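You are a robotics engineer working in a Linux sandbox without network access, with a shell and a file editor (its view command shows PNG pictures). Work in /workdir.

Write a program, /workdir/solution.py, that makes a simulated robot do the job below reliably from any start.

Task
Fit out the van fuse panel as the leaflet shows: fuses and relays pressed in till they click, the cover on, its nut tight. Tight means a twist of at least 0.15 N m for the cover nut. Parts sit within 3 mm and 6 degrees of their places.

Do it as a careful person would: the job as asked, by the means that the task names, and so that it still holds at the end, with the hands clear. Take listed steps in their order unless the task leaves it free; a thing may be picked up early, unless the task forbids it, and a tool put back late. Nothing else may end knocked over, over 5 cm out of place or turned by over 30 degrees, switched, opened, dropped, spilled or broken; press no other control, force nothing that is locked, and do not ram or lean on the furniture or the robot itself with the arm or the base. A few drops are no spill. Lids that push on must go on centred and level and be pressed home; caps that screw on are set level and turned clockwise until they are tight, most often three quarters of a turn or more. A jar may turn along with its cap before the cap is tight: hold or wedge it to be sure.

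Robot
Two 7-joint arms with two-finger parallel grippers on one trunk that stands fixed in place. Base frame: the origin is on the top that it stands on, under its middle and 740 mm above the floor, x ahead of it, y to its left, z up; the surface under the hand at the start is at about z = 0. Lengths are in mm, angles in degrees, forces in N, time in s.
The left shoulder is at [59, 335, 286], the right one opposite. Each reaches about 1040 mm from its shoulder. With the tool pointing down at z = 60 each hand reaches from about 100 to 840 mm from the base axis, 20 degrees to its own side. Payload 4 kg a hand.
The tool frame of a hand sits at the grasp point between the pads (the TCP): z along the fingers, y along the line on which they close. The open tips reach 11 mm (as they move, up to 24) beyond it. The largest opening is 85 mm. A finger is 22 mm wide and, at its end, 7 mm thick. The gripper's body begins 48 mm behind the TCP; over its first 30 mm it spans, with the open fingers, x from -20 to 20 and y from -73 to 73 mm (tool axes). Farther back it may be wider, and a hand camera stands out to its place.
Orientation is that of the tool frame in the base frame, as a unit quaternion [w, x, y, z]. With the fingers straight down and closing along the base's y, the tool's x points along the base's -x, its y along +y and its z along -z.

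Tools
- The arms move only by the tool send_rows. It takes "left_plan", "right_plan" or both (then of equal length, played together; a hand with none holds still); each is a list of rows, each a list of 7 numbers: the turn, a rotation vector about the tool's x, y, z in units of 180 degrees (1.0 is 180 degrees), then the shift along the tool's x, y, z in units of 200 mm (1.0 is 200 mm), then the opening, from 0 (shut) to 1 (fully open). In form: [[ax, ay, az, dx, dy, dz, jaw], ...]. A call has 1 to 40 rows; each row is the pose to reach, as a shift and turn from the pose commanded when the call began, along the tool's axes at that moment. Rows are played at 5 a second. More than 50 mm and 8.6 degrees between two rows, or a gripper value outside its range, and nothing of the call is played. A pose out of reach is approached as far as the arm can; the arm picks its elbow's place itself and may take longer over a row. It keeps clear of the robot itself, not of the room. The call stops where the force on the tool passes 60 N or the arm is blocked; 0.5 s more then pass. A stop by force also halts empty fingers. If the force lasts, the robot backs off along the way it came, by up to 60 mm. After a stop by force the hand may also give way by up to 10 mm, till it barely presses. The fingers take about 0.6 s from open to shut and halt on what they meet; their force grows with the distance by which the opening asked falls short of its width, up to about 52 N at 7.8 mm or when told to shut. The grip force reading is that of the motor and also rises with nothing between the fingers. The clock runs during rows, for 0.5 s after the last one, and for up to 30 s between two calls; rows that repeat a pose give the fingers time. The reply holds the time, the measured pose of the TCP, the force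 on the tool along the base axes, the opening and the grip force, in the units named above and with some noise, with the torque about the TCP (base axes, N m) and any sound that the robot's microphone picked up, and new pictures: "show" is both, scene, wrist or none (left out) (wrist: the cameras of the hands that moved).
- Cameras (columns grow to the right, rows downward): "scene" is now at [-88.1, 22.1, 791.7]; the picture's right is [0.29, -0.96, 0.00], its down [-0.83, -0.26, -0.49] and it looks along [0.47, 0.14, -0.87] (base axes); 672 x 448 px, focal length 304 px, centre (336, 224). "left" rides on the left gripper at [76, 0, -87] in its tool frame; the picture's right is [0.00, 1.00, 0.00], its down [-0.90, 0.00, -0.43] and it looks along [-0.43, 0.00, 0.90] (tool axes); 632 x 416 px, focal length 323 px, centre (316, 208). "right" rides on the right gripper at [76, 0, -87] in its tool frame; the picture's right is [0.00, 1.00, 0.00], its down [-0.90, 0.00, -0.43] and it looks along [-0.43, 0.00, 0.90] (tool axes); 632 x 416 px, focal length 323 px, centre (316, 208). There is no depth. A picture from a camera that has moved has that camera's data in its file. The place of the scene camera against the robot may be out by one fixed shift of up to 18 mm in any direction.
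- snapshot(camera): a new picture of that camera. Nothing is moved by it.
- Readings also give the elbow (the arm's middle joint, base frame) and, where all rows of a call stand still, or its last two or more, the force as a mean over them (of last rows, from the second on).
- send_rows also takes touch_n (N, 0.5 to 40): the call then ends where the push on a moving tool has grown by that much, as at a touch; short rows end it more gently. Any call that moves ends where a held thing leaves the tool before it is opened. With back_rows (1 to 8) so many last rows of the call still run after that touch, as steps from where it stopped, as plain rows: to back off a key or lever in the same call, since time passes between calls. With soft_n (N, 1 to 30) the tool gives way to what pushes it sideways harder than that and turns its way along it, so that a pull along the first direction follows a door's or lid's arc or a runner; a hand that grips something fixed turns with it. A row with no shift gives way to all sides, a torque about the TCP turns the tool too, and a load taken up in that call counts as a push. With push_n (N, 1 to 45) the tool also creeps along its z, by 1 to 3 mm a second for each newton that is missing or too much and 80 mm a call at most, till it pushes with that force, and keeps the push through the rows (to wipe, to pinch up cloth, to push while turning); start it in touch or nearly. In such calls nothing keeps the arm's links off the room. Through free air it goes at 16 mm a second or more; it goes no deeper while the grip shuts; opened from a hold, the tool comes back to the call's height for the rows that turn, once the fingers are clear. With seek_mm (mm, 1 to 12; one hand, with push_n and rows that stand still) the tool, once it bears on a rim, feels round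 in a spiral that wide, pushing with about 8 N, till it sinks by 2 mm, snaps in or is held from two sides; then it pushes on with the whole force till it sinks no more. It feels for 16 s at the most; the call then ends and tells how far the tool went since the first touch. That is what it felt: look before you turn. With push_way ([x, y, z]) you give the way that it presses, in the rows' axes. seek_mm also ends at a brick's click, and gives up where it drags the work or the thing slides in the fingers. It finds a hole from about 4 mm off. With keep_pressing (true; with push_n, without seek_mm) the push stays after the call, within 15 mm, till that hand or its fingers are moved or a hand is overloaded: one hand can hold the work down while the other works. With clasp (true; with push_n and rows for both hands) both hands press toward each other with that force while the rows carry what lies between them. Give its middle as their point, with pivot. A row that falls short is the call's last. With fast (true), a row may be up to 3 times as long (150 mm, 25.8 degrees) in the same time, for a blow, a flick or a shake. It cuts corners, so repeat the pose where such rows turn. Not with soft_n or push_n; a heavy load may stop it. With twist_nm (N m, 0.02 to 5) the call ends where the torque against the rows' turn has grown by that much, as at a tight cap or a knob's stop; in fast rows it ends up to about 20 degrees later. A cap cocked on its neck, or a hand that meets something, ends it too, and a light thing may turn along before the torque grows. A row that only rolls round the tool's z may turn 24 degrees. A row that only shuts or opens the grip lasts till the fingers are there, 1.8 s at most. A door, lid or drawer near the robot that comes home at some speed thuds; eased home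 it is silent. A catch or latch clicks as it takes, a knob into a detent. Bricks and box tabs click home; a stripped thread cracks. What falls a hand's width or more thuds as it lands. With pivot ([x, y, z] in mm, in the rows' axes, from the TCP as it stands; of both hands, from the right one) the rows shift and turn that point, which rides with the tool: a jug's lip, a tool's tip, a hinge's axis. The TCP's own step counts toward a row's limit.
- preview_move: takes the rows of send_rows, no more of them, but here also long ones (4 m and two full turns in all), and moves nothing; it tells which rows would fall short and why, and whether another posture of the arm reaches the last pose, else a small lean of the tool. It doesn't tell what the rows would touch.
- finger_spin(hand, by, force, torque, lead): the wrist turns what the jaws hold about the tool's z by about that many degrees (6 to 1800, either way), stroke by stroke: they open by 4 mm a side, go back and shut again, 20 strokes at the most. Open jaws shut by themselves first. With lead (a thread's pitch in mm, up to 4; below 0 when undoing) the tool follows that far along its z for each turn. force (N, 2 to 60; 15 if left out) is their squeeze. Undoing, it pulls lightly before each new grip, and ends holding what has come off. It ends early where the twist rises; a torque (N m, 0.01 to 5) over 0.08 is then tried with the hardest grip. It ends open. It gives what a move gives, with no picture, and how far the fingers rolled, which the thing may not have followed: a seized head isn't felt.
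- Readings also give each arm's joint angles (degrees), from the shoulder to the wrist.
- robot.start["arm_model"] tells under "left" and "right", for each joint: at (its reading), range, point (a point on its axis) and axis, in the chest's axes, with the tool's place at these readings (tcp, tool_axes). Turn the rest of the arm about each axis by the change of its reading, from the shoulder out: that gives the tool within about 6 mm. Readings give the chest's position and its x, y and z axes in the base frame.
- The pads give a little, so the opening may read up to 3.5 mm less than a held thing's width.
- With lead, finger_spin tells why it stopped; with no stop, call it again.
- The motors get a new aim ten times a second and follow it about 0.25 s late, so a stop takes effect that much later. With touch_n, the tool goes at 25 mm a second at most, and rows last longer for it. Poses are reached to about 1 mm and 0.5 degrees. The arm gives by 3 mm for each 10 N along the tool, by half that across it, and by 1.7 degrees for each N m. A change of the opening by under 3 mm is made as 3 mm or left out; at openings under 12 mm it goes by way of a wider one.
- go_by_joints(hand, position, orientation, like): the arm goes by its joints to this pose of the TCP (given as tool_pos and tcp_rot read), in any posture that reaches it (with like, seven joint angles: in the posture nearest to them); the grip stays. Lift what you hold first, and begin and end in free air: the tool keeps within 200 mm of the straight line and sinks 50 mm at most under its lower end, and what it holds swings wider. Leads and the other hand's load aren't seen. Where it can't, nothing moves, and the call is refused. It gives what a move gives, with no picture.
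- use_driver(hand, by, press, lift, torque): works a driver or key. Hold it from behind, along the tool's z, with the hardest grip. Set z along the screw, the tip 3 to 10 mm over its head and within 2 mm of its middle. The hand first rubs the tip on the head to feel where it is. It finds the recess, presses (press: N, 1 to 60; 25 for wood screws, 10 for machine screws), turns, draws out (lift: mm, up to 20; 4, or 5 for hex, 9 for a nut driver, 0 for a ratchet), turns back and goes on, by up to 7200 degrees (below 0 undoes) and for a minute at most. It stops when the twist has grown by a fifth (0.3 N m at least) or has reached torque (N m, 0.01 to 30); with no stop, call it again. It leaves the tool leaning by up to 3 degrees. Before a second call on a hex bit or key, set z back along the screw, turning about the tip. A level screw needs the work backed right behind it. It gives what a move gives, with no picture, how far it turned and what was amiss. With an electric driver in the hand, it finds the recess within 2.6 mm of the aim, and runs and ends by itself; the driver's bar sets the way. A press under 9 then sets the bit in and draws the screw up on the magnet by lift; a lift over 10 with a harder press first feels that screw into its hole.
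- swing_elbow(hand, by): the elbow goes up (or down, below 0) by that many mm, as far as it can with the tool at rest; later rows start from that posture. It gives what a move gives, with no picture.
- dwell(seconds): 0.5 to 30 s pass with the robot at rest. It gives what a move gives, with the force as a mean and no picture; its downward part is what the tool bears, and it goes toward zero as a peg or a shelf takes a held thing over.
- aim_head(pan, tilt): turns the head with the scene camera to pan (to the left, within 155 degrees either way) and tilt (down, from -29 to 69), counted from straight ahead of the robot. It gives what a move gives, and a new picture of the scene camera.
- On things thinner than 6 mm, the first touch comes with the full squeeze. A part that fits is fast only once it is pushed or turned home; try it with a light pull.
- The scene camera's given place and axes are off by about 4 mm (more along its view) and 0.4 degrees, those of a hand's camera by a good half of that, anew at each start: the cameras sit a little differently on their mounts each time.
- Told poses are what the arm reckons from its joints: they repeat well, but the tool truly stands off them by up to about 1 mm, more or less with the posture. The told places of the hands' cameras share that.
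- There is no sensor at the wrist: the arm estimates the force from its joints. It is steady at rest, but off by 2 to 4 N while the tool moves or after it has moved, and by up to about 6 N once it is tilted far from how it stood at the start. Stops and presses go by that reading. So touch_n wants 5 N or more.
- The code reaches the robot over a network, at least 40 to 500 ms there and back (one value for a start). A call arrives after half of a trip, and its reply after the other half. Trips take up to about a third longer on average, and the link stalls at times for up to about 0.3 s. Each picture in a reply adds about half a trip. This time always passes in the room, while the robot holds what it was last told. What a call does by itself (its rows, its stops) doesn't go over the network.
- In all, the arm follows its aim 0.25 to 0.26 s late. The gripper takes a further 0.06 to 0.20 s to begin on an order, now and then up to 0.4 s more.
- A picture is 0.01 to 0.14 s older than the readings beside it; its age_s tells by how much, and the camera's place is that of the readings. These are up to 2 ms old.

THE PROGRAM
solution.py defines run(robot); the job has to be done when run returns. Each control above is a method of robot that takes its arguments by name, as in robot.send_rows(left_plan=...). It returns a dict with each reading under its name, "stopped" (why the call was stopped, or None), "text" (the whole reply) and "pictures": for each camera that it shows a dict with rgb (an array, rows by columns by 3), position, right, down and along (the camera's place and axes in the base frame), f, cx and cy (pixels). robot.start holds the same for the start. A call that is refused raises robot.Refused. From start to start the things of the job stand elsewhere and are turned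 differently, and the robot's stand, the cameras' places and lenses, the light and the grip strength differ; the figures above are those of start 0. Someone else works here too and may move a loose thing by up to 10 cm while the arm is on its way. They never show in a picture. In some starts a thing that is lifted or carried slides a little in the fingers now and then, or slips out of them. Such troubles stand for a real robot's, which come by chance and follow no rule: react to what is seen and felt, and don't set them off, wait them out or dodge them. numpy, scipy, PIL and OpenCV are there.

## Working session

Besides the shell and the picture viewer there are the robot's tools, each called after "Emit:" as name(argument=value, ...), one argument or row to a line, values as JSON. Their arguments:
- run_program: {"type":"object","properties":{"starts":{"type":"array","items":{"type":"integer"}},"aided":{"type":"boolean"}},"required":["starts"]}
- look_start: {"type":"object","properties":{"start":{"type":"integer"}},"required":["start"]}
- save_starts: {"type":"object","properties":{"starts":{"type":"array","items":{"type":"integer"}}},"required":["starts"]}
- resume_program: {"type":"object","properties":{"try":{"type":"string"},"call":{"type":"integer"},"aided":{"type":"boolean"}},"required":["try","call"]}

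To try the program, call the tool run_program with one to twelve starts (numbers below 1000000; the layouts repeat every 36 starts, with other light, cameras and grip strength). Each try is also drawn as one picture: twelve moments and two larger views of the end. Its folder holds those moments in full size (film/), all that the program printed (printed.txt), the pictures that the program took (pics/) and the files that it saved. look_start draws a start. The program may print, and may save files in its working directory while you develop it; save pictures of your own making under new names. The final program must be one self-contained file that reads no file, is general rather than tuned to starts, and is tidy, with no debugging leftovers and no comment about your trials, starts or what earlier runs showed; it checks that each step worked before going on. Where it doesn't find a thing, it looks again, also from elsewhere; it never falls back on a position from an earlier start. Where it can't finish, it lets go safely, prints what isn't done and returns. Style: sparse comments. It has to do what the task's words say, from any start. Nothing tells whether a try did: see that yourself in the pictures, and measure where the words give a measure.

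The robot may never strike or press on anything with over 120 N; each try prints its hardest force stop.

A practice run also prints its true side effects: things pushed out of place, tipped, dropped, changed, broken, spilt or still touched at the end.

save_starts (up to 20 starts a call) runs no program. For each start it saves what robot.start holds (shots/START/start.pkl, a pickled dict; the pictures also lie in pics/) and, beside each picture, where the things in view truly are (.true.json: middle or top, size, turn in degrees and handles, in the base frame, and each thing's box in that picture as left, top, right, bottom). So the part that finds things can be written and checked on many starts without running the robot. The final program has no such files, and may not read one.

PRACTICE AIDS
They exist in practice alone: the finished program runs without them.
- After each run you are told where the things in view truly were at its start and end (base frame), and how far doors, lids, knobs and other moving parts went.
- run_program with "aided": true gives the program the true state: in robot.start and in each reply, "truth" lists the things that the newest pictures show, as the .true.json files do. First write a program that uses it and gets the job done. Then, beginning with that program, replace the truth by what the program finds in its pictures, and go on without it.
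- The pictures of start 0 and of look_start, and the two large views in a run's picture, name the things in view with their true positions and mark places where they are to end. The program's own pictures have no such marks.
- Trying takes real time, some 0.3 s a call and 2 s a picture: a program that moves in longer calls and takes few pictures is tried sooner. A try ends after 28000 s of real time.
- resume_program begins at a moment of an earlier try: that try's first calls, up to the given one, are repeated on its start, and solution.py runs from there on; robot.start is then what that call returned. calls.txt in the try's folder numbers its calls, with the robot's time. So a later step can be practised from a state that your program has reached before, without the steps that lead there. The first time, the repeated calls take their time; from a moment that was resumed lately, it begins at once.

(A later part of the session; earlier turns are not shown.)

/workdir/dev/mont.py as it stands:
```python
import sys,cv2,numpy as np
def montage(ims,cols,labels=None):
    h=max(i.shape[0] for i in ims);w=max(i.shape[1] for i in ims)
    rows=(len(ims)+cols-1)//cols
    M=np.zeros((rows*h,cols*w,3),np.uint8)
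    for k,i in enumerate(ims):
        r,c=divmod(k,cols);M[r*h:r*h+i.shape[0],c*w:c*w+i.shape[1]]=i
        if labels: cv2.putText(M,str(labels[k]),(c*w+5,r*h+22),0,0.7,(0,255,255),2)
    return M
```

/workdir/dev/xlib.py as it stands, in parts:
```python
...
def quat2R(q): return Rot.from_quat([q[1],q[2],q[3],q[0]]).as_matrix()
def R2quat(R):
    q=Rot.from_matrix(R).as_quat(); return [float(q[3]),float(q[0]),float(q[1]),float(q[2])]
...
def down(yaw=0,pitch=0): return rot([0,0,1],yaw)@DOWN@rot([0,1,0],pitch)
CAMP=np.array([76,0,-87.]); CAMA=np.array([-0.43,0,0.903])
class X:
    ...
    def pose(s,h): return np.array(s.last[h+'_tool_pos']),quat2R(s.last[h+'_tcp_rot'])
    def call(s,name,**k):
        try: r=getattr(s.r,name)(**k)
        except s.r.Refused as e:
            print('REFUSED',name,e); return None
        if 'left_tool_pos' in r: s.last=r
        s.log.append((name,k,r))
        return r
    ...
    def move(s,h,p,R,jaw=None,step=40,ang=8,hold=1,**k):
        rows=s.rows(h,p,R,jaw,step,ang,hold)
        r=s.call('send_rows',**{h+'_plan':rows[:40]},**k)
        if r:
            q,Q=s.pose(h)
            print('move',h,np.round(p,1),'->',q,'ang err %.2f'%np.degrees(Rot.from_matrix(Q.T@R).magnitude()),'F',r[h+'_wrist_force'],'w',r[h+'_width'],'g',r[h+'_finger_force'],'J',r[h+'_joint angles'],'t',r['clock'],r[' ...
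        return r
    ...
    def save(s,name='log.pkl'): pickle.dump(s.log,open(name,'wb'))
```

View /workdir/view/a.png

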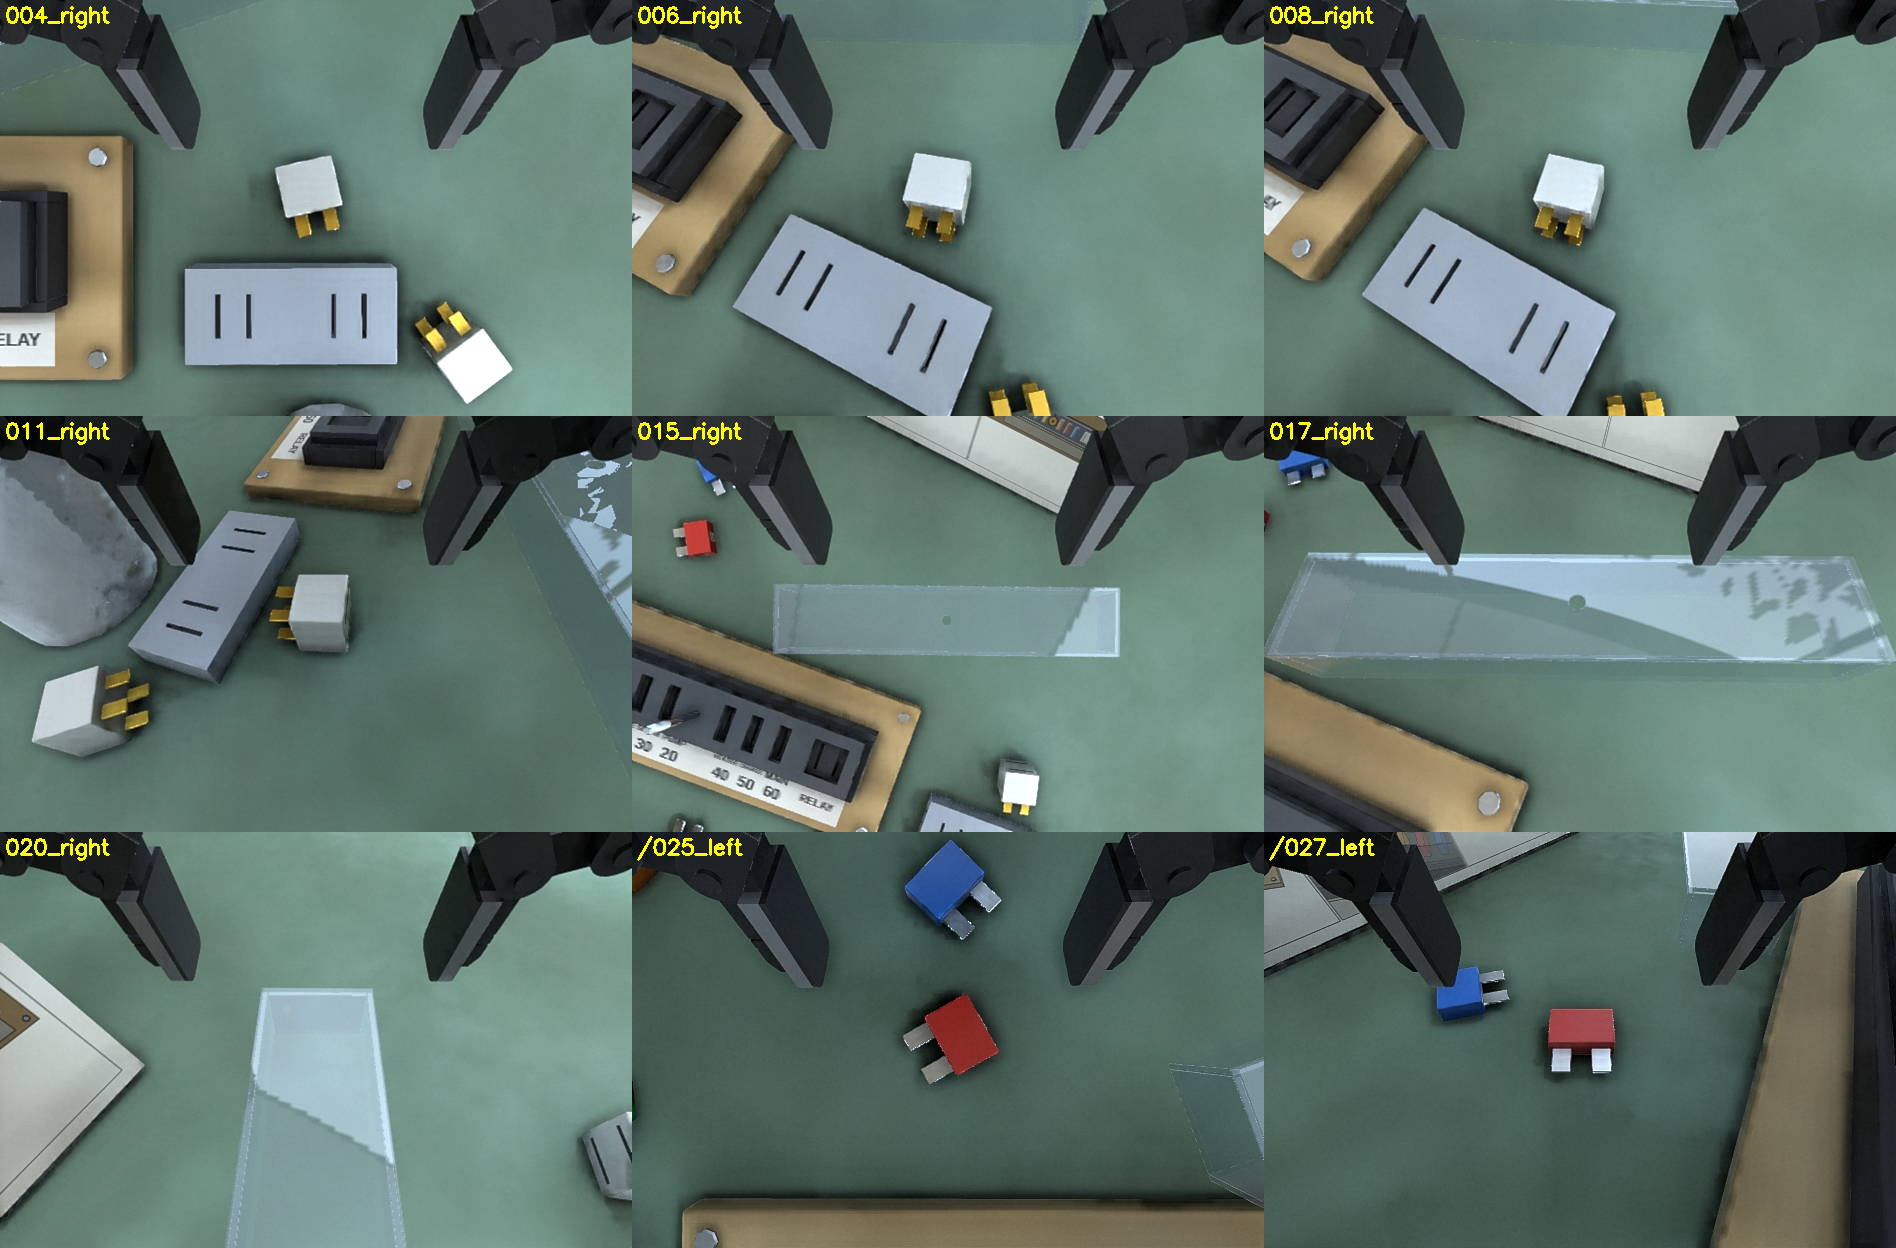

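View /workdir/view/b.png

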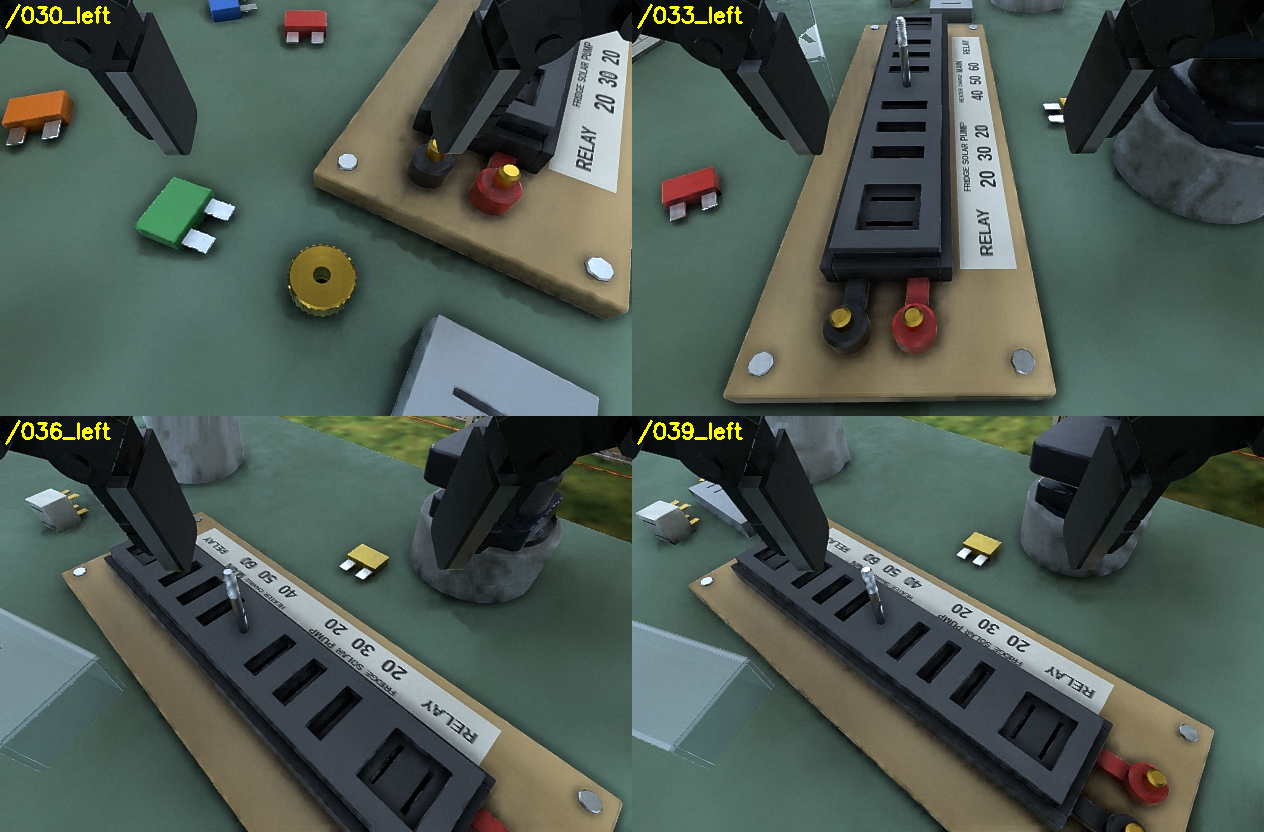

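```bash
cd /workdir; cat >> dev/xlib.py <<'E'
class Kin:
    def __init__(s,start,h):
        m=start['arm_model'][h]; c=np.array(start['chest position']); A=np.array(start['chest axes']).T
        s.at=np.array(m['at']); s.lim=np.array(m['range']); s.pt=np.array(m['point'])@A.T+c; s.ax=np.array(m['axis'])@A.T
        s.ax/=np.linalg.norm(s.ax,axis=1)[:,None]
        s.tcp=A@m['tcp']+c; s.R=Rot.from_matrix(A@np.array(m['tool_axes']).T).as_matrix()
    def fk(s,q):
        R=np.eye(3);t=np.zeros(3);P=[];Z=[]
        for i in range(7):
            P.append(R@s.pt[i]+t);Z.append(R@s.ax[i])
            r=Rot.from_rotvec(s.ax[i]*np.radians(q[i]-s.at[i])).as_matrix()
            t=R@(s.pt[i]-r@s.pt[i])+t;R=R@r
        return R@s.tcp+t,R@s.R,np.array(P),np.array(Z)
    def ik(s,p,R,q):
        q=np.array(q,float)
        for it in range(100):
            a,B,P,Z=s.fk(q); e=np.r_[p-a,200*Rot.from_matrix(R@B.T).as_rotvec()]
            if np.linalg.norm(e)<.05: return q
            J=np.vstack([np.cross(Z,a-P).T,200*Z.T])
            d=np.degrees(J.T@np.linalg.solve(J@J.T+100*np.eye(6),e)); d*=min(1,20/np.abs(d).max())
            q=np.clip(q+d,s.lim[:,0]+4,s.lim[:,1]-4)
    def best(s,p,R,rng=np.random.default_rng(0)):
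        out=[]
        for k in range(25):
            q=s.ik(np.array(p,float),R,[rng.uniform(-90,90),30,0,100,rng.uniform(-100,100),rng.uniform(-60,60),rng.uniform(-150,150)])
            if q is not None: out.append((-s.fk(q)[2][3][2],list(q)))
        return np.array(min(out)[1]) if out else None
def gj(x,K,h,p,R,q=None):
    if q is None: q=K[h].best(p,R)
    if q is None: print('no ik'); return
    t=x.last['clock']; q0=np.array(x.last[h+'_joint angles'])
    r=x.call('go_by_joints',hand=h,position=[float(v) for v in p],orientation=R2quat(R),like=[float(v) for v in q])
    if r:
        a,B=x.pose(h)
        print('gj',h,np.round(p,1),a,'ang %.2f'%np.degrees(Rot.from_matrix(B.T@R).magnitude()),'dq',np.round(r[h+'_joint angles']-q,1),'maxmove %.0f'%np.abs(q-q0).max(),'dt %.1f'%(r['clock']-t),r['stopped'],'fkerr',np.round(K[h].fk(r[h+'_joint angles'])[0]-a,1))
    return r
def aim(target,dirn,dist,up=(0,0,1)):
    a=np.array(dirn,float);a/=np.linalg.norm(a); y=np.cross(a,up);y/=np.linalg.norm(y); d=np.cross(a,y)
    Cw=np.array([y,d,a]).T; Ct=np.array([[0,1,0],[-.903,0,-.43],[-.43,0,.903]]).T
    R=Rot.from_matrix(Cw@Ct.T).as_matrix(); return np.array(target,float)-a*dist-R@CAMP,R
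E
cat > dev/x3.py <<'E'
def run(robot):
    x=X(robot); K={h:Kin(robot.start,h) for h in('left','right')}
    gj(x,K,'right',[350,-350,380],down(0))
    gj(x,K,'left',[350,200,380],down(0))
    p,R=aim([350,200,440],[0,1,0],330); gj(x,K,'right',p,R); x.call('snapshot',camera='right')
    x.move('left',[350,200,380],down(0),jaw=29/85,hold=4); x.call('snapshot',camera='right');x.call('snapshot',camera='left')
    gj(x,K,'left',[350,200,380],down(90)); x.call('snapshot',camera='right')
    gj(x,K,'left',[350,200,380],down(-90)); x.call('snapshot',camera='right')
    p,R=aim([350,200,400],[0,1,0],190); gj(x,K,'right',p,R); x.call('snapshot',camera='right')
    for j in (0,.6,1):
        x.move('left',[350,200,380],down(-90),jaw=j,hold=5); x.call('snapshot',camera='right')
    x.move('left',[350,200,380],down(-90),jaw=29/85,hold=5)
    gj(x,K,'left',[350,200,380],down(0)); x.call('snapshot',camera='right')
    gj(x,K,'right',[350,-450,380],down(0))
    gj(x,K,'left',[450,400,380],down(0))
    p,R=aim([0,0,250],[-1,-1,-.3],480); gj(x,K,'left',p,R); x.call('snapshot',camera='left')
    p,R=aim([0,0,150],[-1,0,-.4],400); gj(x,K,'left',p,R); x.call('snapshot',camera='left')
    p,R=aim([-30,0,450],[-1,-0.6,0.1],480); gj(x,K,'left',p,R); x.call('snapshot',camera='left')
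    p,R=aim([0,0,150],[-.5,-1,-.8],330); gj(x,K,'left',p,R); x.call('snapshot',camera='left')
    x.save()
E
cat dev/xlib.py dev/x3.py > solution.py
```

```text
(no output)
```

Emit:
run_program(
  starts=[3],
  aided=true,
)

```text
start 3: the program ran to its end; ended at 116 s after 31 calls; force stops 0; side effects: none; picture: runs/006_start3/film.png
truly, at the start (base frame, mm): fuse cover middle [336.0, -214.0, 18.0], turned 110.0 degrees; green fuse middle [293.0, 184.0, 5.0], turned -173.0 degrees; yellow fuse middle [69.0, -61.0, 5.0], turned 3.0 degrees; orange fuse middle [407.0, 178.0, 5.0], turned 135.0 degrees; red fuse middle [326.0, 27.0, 5.0], turned 119.0 degrees; blue fuse middle [392.0, 24.0, 5.0], turned -134.0 degrees; plug-in relay middle [221.0, -321.0, 14.0], turned -167.0 degrees; cover nut middle [227.0, 182.0, 7.0], turned -46.0 degrees; leaflet middle [581.0, -92.0, 133.0], turned -97.0 degrees; brown fuse middle [160.0, 300.0, 20.0], turned -90.0 degrees; relay holder middle [160.0, -310.0, 8.0], turned -90.0 degrees; fuse holder middle [160.0, 300.0, 8.0], turned -90.0 degrees
truly, at the end (base frame, mm): fuse cover middle [336.0, -214.0, 18.0], turned 110.0 degrees; green fuse middle [293.0, 184.0, 5.0], turned -173.0 degrees; yellow fuse middle [69.0, -61.0, 5.0], turned 3.0 degrees; orange fuse middle [407.0, 178.0, 5.0], turned 135.0 degrees; red fuse middle [326.0, 27.0, 5.0], turned 119.0 degrees; blue fuse middle [392.0, 24.0, 5.0], turned -134.0 degrees; plug-in relay middle [221.0, -321.0, 14.0], turned -167.0 degrees; cover nut middle [227.0, 182.0, 7.0], turned -46.0 degrees; brown fuse middle [160.0, 300.0, 20.0], turned -90.0 degrees; fuse holder middle [160.0, 300.0, 8.0], turned -90.0 degrees;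 relay holder middle [160.0, -310.0, 8.0], turned -90.0 degrees
gj right [ 350 -350  380] [ 350.3 -350.1  380.2] ang 0.16 dq [-1.   0.4 -0.6 -0.1 -0.3 -0.1  0.3] maxmove 108 dt 6.0 None fkerr [0.3 0.2 0.4]
gj left [350 200 380] [349.9 200.2 379.4] ang 0.34 dq [-13.8   0.5 -14.1  -0.3   0.1   0.   -0.4] maxmove 46 dt 3.1 None fkerr [-0.1 -0.1  0.2]
REFUSED go_by_joints it found no way there; nothing moved
move left [350 200 380] -> [349.7 200.1 380.4] ang err 0.41 F [-0.2, 0.4, 0.2] w 28.7 g 0.1 J [40.0, 0.0, 16.4, 93.1, -0.1, 86.9, 156.7] t 11.4 None
gj left [350 200 380] [349.9 200.  379.5] ang 0.34 dq [-23.    0.7 -23.   -0.5  -0.3  -0.1   0.3] maxmove 91 dt 6.1 None fkerr [0.1 0.1 0.1]
gj left [350 200 380] [349.6 199.9 379.5] ang 0.16 dq [-22.8   0.7 -22.7  -0.5  -0.4  -0.1   0.3] maxmove 180 dt 10.3 None fkerr [ 0.4 -0.2  0.1]
REFUSED go_by_joints it found no way there; nothing moved
move left [350 200 380] -> [350.7 199.8 380.5] ang err 0.32 F [-0.5, 0.0, -0.4] w 0.0 g 45.0 J [35.0, 0.3, 11.3, 92.7, -0.1, 87.0, -114.0] t 30.5 None
move left [350 200 380] -> [349.7 199.9 379.8] ang err 0.16 F [-0.6, -0.2, 0.0] w 51.7 g 0.1 J [35.0, 0.2, 11.2, 93.0, -0.1, 86.8, -113.6] t 32.5 None
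move left [350 200 380] -> [349.7 199.9 379.7] ang err 0.16 F [-0.8, -0.1, 0.0] w 85.2 g 0.0 J [35.0, 0.2, 11.2, 93.0, -0.1, 86.8, -113.6] t 34.6 None
move left [350 200 380] -> [350.6 200.6 380.3] ang err 0.36 F [-0.4, 1.1, -0.5] w 28.7 g 0.1 J [34.9, 0.3, 11.3, 92.8, -0.1, 86.9, -113.9] t 36.6 None
gj left [350 200 380] [349.7 199.8 379.7] ang 0.28 dq [-11.5   0.2 -11.5  -0.2  -0.2  -0.3   0.2] maxmove 270 dt 14.9 None fkerr [ 0.6 -0.6  0.5]
gj right [ 350 -450  380] [ 349.7 -449.9  380.3] ang 0.16 dq [25.7 -0.8 25.9  0.6 -0.2  0.1  0.2] maxmove 329 dt 17.8 None fkerr [-0.3 -0.4  0.5]
gj left [450 400 380] [449.9 400.4 379.9] ang 0.26 dq [ 2.9  0.1  3.8  0.  -0.7  0.   0.6] maxmove 322 dt 17.3 None fkerr [0.4 0.3 0.6]
REFUSED go_by_joints it found no way there; nothing moved
gj left [279.7   0.  228.3] [2.801e+02 1.000e-01 2.282e+02] ang 0.15 dq [-0.   0.  -0.1  0.   0.2  0.  -0.2] maxmove 268 dt 15.5 None fkerr [-0.3  0.3 -0.3]
gj left [282.8 187.7 387.4] [282.5 188.  387. ] ang 0.23 dq [-0.  -0.  -0.2 -0.2  0.2  0.  -0.3] maxmove 224 dt 12.7 None fkerr [ 0.3 -0.2  0.3]
no ik
```

```bash
cd /workdir; cat > dev/show.py <<'E'
import sys,glob;sys.path.insert(0,'/workdir/dev')
from mont import *
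# show.py run cols gain idx...
run=glob.glob(f'/workdir/runs/{sys.argv[1]}*')[0];cols=int(sys.argv[2]);gain=float(sys.argv[3])
f=sorted(glob.glob(run+'/pics/*.png'),key=lambda s:int(s.split('/')[-1].split('_')[0]))
idx=eval('np.r_['+sys.argv[4]+']') if len(sys.argv)>4 else range(3,len(f))
f=[f[i] for i in idx if i<len(f)]
ims=[cv2.convertScaleAbs(cv2.imread(x),alpha=gain) for x in f]
cv2.imwrite('/workdir/view/a.png',montage(ims,cols,[f"{i}:{x.split('/')[-1][:-4]}" for i,x in zip(idx,f)]))
E
ls runs/006_start3/pics/*.png | wc -l; python3 dev/show.py 006 3 1.4 5,-4,-3,-2,-1
```

```text
17
```

View /workdir/view/a.png

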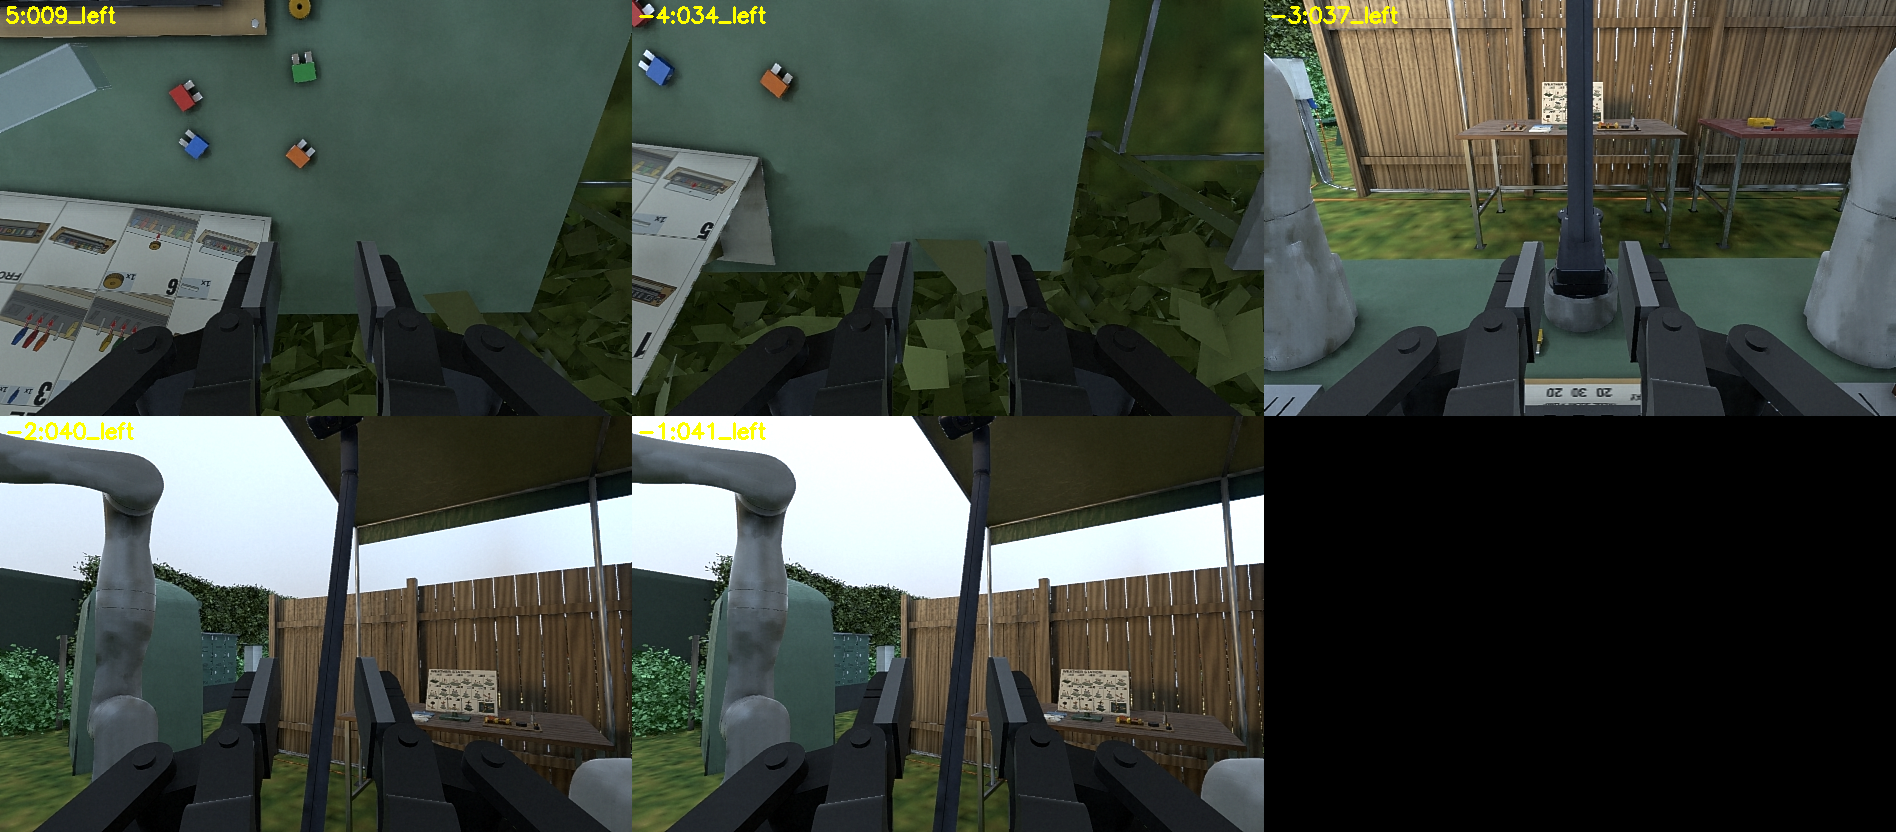

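```bash
cd /workdir; python3 - <<'E'
import pickle,numpy as np,sys
sys.path.insert(0,'dev')
from xlib import *
np.set_printoptions(precision=3,suppress=True,linewidth=200)
for s in (0,3):
    d=pickle.load(open(f'shots/{s}/start.pkl','rb'))
    for h in('left','right'):
        K=Kin(d,h); p,R,P,Z=K.fk(np.zeros(7))
        if s==0: print(h,p,R.ravel());print(np.c_[P,Z])
        else: print(h,p)
for s in range(36):
    d=pickle.load(open(f'shots/{s}/start.pkl','rb'))
    o=[]
    for h in('left','right'):
        R=quat2R(d[h+'_tcp_rot']);c=d['pictures'].get(h)
        o.append((np.array(d[h+'_tool_pos']).round(),R[:,2].round(1)))
    h='left';R=quat2R(d[h+'_tcp_rot']);c=d['pictures'].get(h)
    print(s,*o[0],*o[1],(R.T@(c['position']-d[h+'_tool_pos'])).round(1),(R.T@c['along']).round(2),c['f'],c['rgb'].shape[:2],d['pictures']['scene']['f'],d['pictures']['scene']['position'],d['chest position'][2])
E
```

```text
left [  60.156  328.581 1330.539] [-1. -0.  0.  0. -1. -0.  0. -0.  1.]
[[  60.     330.     157.6      0.       0.      -1.   ]
 [  60.029  335.385  285.9      0.       1.       0.   ]
 [  59.994  341.73   496.271    0.       0.       1.   ]
 [  60.026  335.317  706.701    0.       1.       0.   ]
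 [  60.059  328.983  915.111    0.      -0.       1.   ]
 [  60.105  328.787 1021.039   -0.       1.       0.   ]
 [  60.105  328.607 1188.439    0.      -0.       1.   ]]
right [  59.982 -328.591 1330.533] [-1.  0.  0. -0. -1. -0.  0. -0.  1.]
[[  60.    -330.     157.6      0.       0.       1.   ]
 [  60.006 -335.391  285.9     -0.       1.       0.   ]
 [  60.002 -341.709  496.272   -0.       0.      -1.   ]
 [  59.984 -335.387  706.662   -0.       1.       0.   ]
 [  59.976 -329.069  915.109    0.       0.      -1.   ]
 [  59.94  -328.853 1021.033   -0.       1.      -0.   ]
 [  59.934 -328.632 1188.533   -0.       0.      -1.   ]]
left [  60.257  328.661 1330.554]
right [  59.895 -328.506 1330.58 ]
0 [463. 594. 284.] [ 0.  0. -1.] [373.  51. 249.] [ 0.  0. -1.] [ 74.5   0.8 -86.4] [-0.43  0.    0.9 ] 323.1 (416, 632) 303.7 [-88.1  22.1 791.7] 285.9
1 [363.  96. 350.] [-0.  0. -1.] [ 472. -269.  299.] [ 0.  0. -1.] [ 76.3  -0.9 -86.6] [-0.43  0.    0.9 ] 323.1 (416, 632) 347.6 [-88.2 -13.5 789.9] 285.8
2 [358. 481. 338.] [ 0.  0. -1.] [376.  22. 272.] [ 0.  0. -1.] [ 74.4   0.6 -86.4] [-0.43  0.    0.9 ] 323.1 (416, 632) 344.4 [-91.4  30.3 791.5] 285.8
3 [362. 100. 350.] [-0. -0. -1.] [ 422. -182.  326.] [ 0.  0. -1.] [ 74.8   0.6 -86.4] [-0.43  0.    0.9 ] 323.1 (416, 632) 330.0 [-87.2  -6.2 789.8] 285.9
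4 [405. 578. 297.] [ 0. -0. -1.] [376.  14. 320.] [ 0.  0. -1.] [ 75.7  -1.5 -86.4] [-0.43  0.    0.9 ] 323.1 (416, 632) 294.1 [-85.4  55.4 812.3] 285.9
5 [371. 272. 338.] [ 0.  0. -1.] [ 448. -104.  319.] [ 0.  0. -1.] [ 76.7   0.5 -86.5] [-0.43 -0.    0.9 ] 323.1 (416, 632) 287.4 [-86.6   1.6 790.1] 285.6
6 [451.  88. 296.] [ 0.  0. -1.] [ 484. -248.  305.] [ 0.  0. -1.] [ 74.6  -1.2 -86.5] [-0.43  0.    0.9 ] 323.1 (416, 632) 327.1 [-94.5 -12.7 784.8] 285.9
7 [459. 426. 365.] [ 0. -0. -1.] [456. -58. 276.] [-0.  0. -1.] [ 76.3   0.9 -86.8] [-0.43  0.    0.9 ] 323.1 (416, 632) 287.1 [-82.    1.2 794.3] 285.8
8 [459.  22. 363.] [ 0.  0. -1.] [ 431. -402.  342.] [ 0.  0. -1.] [ 74.5  -0.6 -86.7] [-0.43  0.    0.9 ] 323.1 (416, 632) 250.9 [-104.1  -39.7  786.1] 285.7
9 [502. 563. 269.] [ 0.  0. -1.] [376.  24. 352.] [ 0.  0. -1.] [ 74.5   0.1 -86.3] [-0.43  0.    0.9 ] 323.1 (416, 632) 257.3 [-89.3  30.4 793.3] 285.8
10 [432. 157. 300.] [ 0.  0. -1.] [ 457. -295.  339.] [ 0.  0. -1.] [ 76.8   0.9 -86.5] [-0.43 -0.    0.9 ] 323.1 (416, 632) 266.5 [-90.9 -15.1 787.9] 285.8
11 [459.  16. 379.] [ 0.  0. -1.] [ 403. -431.  372.] [ 0. -0. -1.] [ 75.4  -1.6 -86.5] [-0.43 -0.    0.9 ] 323.1 (416, 632) 293.8 [-99.4 -30.4 785.6] 285.7
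12 [423. 562. 330.] [ 0.  0. -1.] [374.  41. 346.] [ 0.  0. -1.] [ 74.5  -1.1 -86.3] [-0.43  0.    0.9 ] 323.1 (416, 632) 342.8 [-104.7   60.3  798.2] 285.6
13 [403. 573. 345.] [ 0.  0. -1.] [370.  67. 249.] [ 0.  0. -1.] [ 76.2  -0.7 -86.7] [-0.43  0.    0.9 ] 323.1 (416, 632) 304.9 [-88.5  49.1 803.8] 285.7
14 [347. 532. 351.] [ 0.  0. -1.] [375.  18. 359.] [-0.  0. -1.] [ 77.   -0.8 -86.3] [-0.43  0.    0.9 ] 323.1 (416, 632) 329.2 [-85.   31.8 797.9] 285.7
15 [363. 484. 371.] [ 0. -0. -1.] [376.  17. 374.] [ 0.  0. -1.] [ 74.5   0.3 -86.3] [-0.43 -0.    0.9 ] 323.1 (416, 632) 288.3 [-95.1  55.3 802.1] 285.8
16 [459.   3. 369.] [ 0.  0. -1.] [ 486. -470.  347.] [ 0.  0. -1.] [ 74.3  -0.  -86.4] [-0.43  0.    0.9 ] 323.1 (416, 632) 279.0 [-109.   -36.7  782. ] 285.8
17 [459.  29. 374.] [ 0.  0. -1.] [ 474. -364.  313.] [ 0.  0. -1.] [ 76.3  -1.2 -86.4] [-0.43 -0.    0.9 ] 323.1 (416, 632) 333.8 [-92.4 -14.4 786.6] 285.7
18 [456.  55. 379.] [ 0.  0. -1.] [ 384. -253.  369.] [ 0. -0. -1.] [ 75.8   1.  -86.5] [-0.43  0.    0.9 ] 323.1 (416, 632) 348.7 [-91.5  -9.  786.6] 286.1
19 [458. -43. 364.] [ 0.  0. -1.] [ 451. -420.  327.] [ 0.  0. -1.] [ 75.    0.7 -86.3] [-0.43  0.    0.9 ] 323.1 (416, 632) 321.2 [-96.3 -18.5 784.5] 285.8
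20 [459.  35. 379.] [ 0.  0. -1.] [ 376. -265.  333.] [ 0.  0. -1.] [ 76.8   0.2 -86.7] [-0.43 -0.    0.9 ] 323.1 (416, 632) 304.9 [-91.9 -31.4 791.4] 285.7
21 [418. 626. 270.] [ 0.  0. -1.] [371.  57. 287.] [-0. -0. -1.] [ 75.9   1.1 -86.6] [-0.43  0.    0.9 ] 323.1 (416, 632) 316.0 [-92.2  32.8 791.8] 285.8
22 [542. -43. 281.] [ 0.  0. -1.] [ 487. -550.  309.] [ 0.  0. -1.] [ 75.6   0.9 -86.4] [-0.43 -0.    0.9 ] 323.1 (416, 632) 347.9 [-97.5 -32.1 787.5] 286.0
23 [459. -17. 361.] [ 0.  0. -1.] [ 360. -466.  366.] [ 0.  0. -1.] [ 75.4   0.8 -86.7] [-0.43  0.    0.9 ] 323.1 (416, 632) 294.9 [-95.9  -7.  783.1] 285.8
24 [384. 527. 308.] [ 0.  0. -1.] [376.  18. 288.] [ 0.  0. -1.] [ 76.8  -0.7 -86.1] [-0.43 -0.    0.9 ] 323.1 (416, 632) 283.8 [-108.1   49.9  788.9] 285.8
25 [448. 533. 310.] [-0.  0. -1.] [375.  29. 340.] [ 0.  0. -1.] [ 76.8  -0.7 -86.5] [-0.43  0.    0.9 ] 323.1 (416, 632) 300.1 [-114.5   51.9  786.5] 285.7
26 [459. -26. 379.] [ 0.  0. -1.] [ 392. -489.  323.] [ 0.  0. -1.] [ 75.1  -0.9 -86.6] [-0.43  0.    0.9 ] 323.1 (416, 632) 307.4 [-103.3  -27.2  782. ] 285.6
27 [362. 498. 379.] [ 0.  0. -1.] [373.  47. 278.] [ 0.  0. -1.] [ 74.1  -0.3 -86.3] [-0.43 -0.    0.9 ] 323.1 (416, 632) 329.7 [-95.6  51.3 798.8] 285.8
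28 [460.  10. 379.] [ 0.  0. -1.] [ 391. -378.  348.] [ 0.  0. -1.] [ 74.5  -0.5 -86.6] [-0.43 -0.    0.9 ] 323.1 (416, 632) 347.9 [-98.5 -31.5 786.6] 285.8
29 [407. 632. 312.] [-0.  0. -1.] [376.   9. 292.] [ 0.  0. -1.] [ 76.4   1.  -86.7] [-0.43  0.    0.9 ] 323.1 (416, 632) 323.2 [-98.   12.9 782.4] 285.7
30 [539.  73. 297.] [ 0. -0. -1.] [ 415. -448.  349.] [ 0. -0. -1.] [ 74.4   0.  -86.4] [-0.43  0.    0.9 ] 323.1 (416, 632) 304.5 [-105.4  -31.1  782. ] 285.7
31 [538. -76. 293.] [ 0.  0. -1.] [ 461. -608.  299.] [ 0. -0. -1.] [ 75.6   1.7 -86.7] [-0.43 -0.    0.9 ] 323.1 (416, 632) 330.3 [-99.5 -24.6 783.8] 285.8
32 [428. 336. 369.] [ 0. -0. -1.] [ 475. -778.  247.] [-0.  0. -1.] [ 74.9  -0.5 -86.8] [-0.43  0.    0.9 ] 323.1 (416, 632) 250.5 [-75.2 -25.8 806.2] 285.7
33 [431. 617. 294.] [ 0.  0. -1.] [375.   1. 286.] [-0.  0. -1.] [ 75.4  -1.1 -86.5] [-0.43 -0.    0.9 ] 323.1 (416, 632) 261.5 [-95.7  25.2 786.5] 285.6
34 [458.  44. 360.] [ 0.  0. -1.] [ 409. -358.  344.] [ 0. -0. -1.] [ 77.2  -0.1 -86.6] [-0.43 -0.    0.9 ] 323.1 (416, 632) 254.0 [-96.9 -12.1 783. ] 285.7
35 [544.   3. 300.] [ 0. -0. -1.] [ 427. -459.  361.] [ 0.  0. -1.] [ 76.6   1.1 -86.6] [-0.43  0.    0.9 ] 323.1 (416, 632) 284.6 [-105.3  -31.1  782.1] 285.7
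```

```bash
cd /workdir; python3 - <<'E'
import pickle,numpy as np,sys,cv2
sys.path.insert(0,'dev')
from xlib import *
from mont import *
ims=[];lab=[]
for s in (0,5,7,9,29,31):
    d=pickle.load(open(f'shots/{s}/start.pkl','rb'))
    for h in ('left','right'):
        c=d['pictures'][h];R=quat2R(d[h+'_tcp_rot'])
        im=c['rgb'][:,:,::-1]
        a=np.hstack([im[245:300,160:215],im[245:300,412:467]])
        a=cv2.resize(cv2.convertScaleAbs(a,alpha=2),None,fx=4,fy=4,interpolation=cv2.INTER_CUBIC)
        a[::40,::4]=255;a[::4,::40]=255
        ims.append(a);lab.append(f"{s}{h[0]} {(R.T@(c['position']-d[h+'_tool_pos'])).round(1)}")
cv2.imwrite('view/a.png',montage(ims,4,lab))
E
```

```text
(no output)
```

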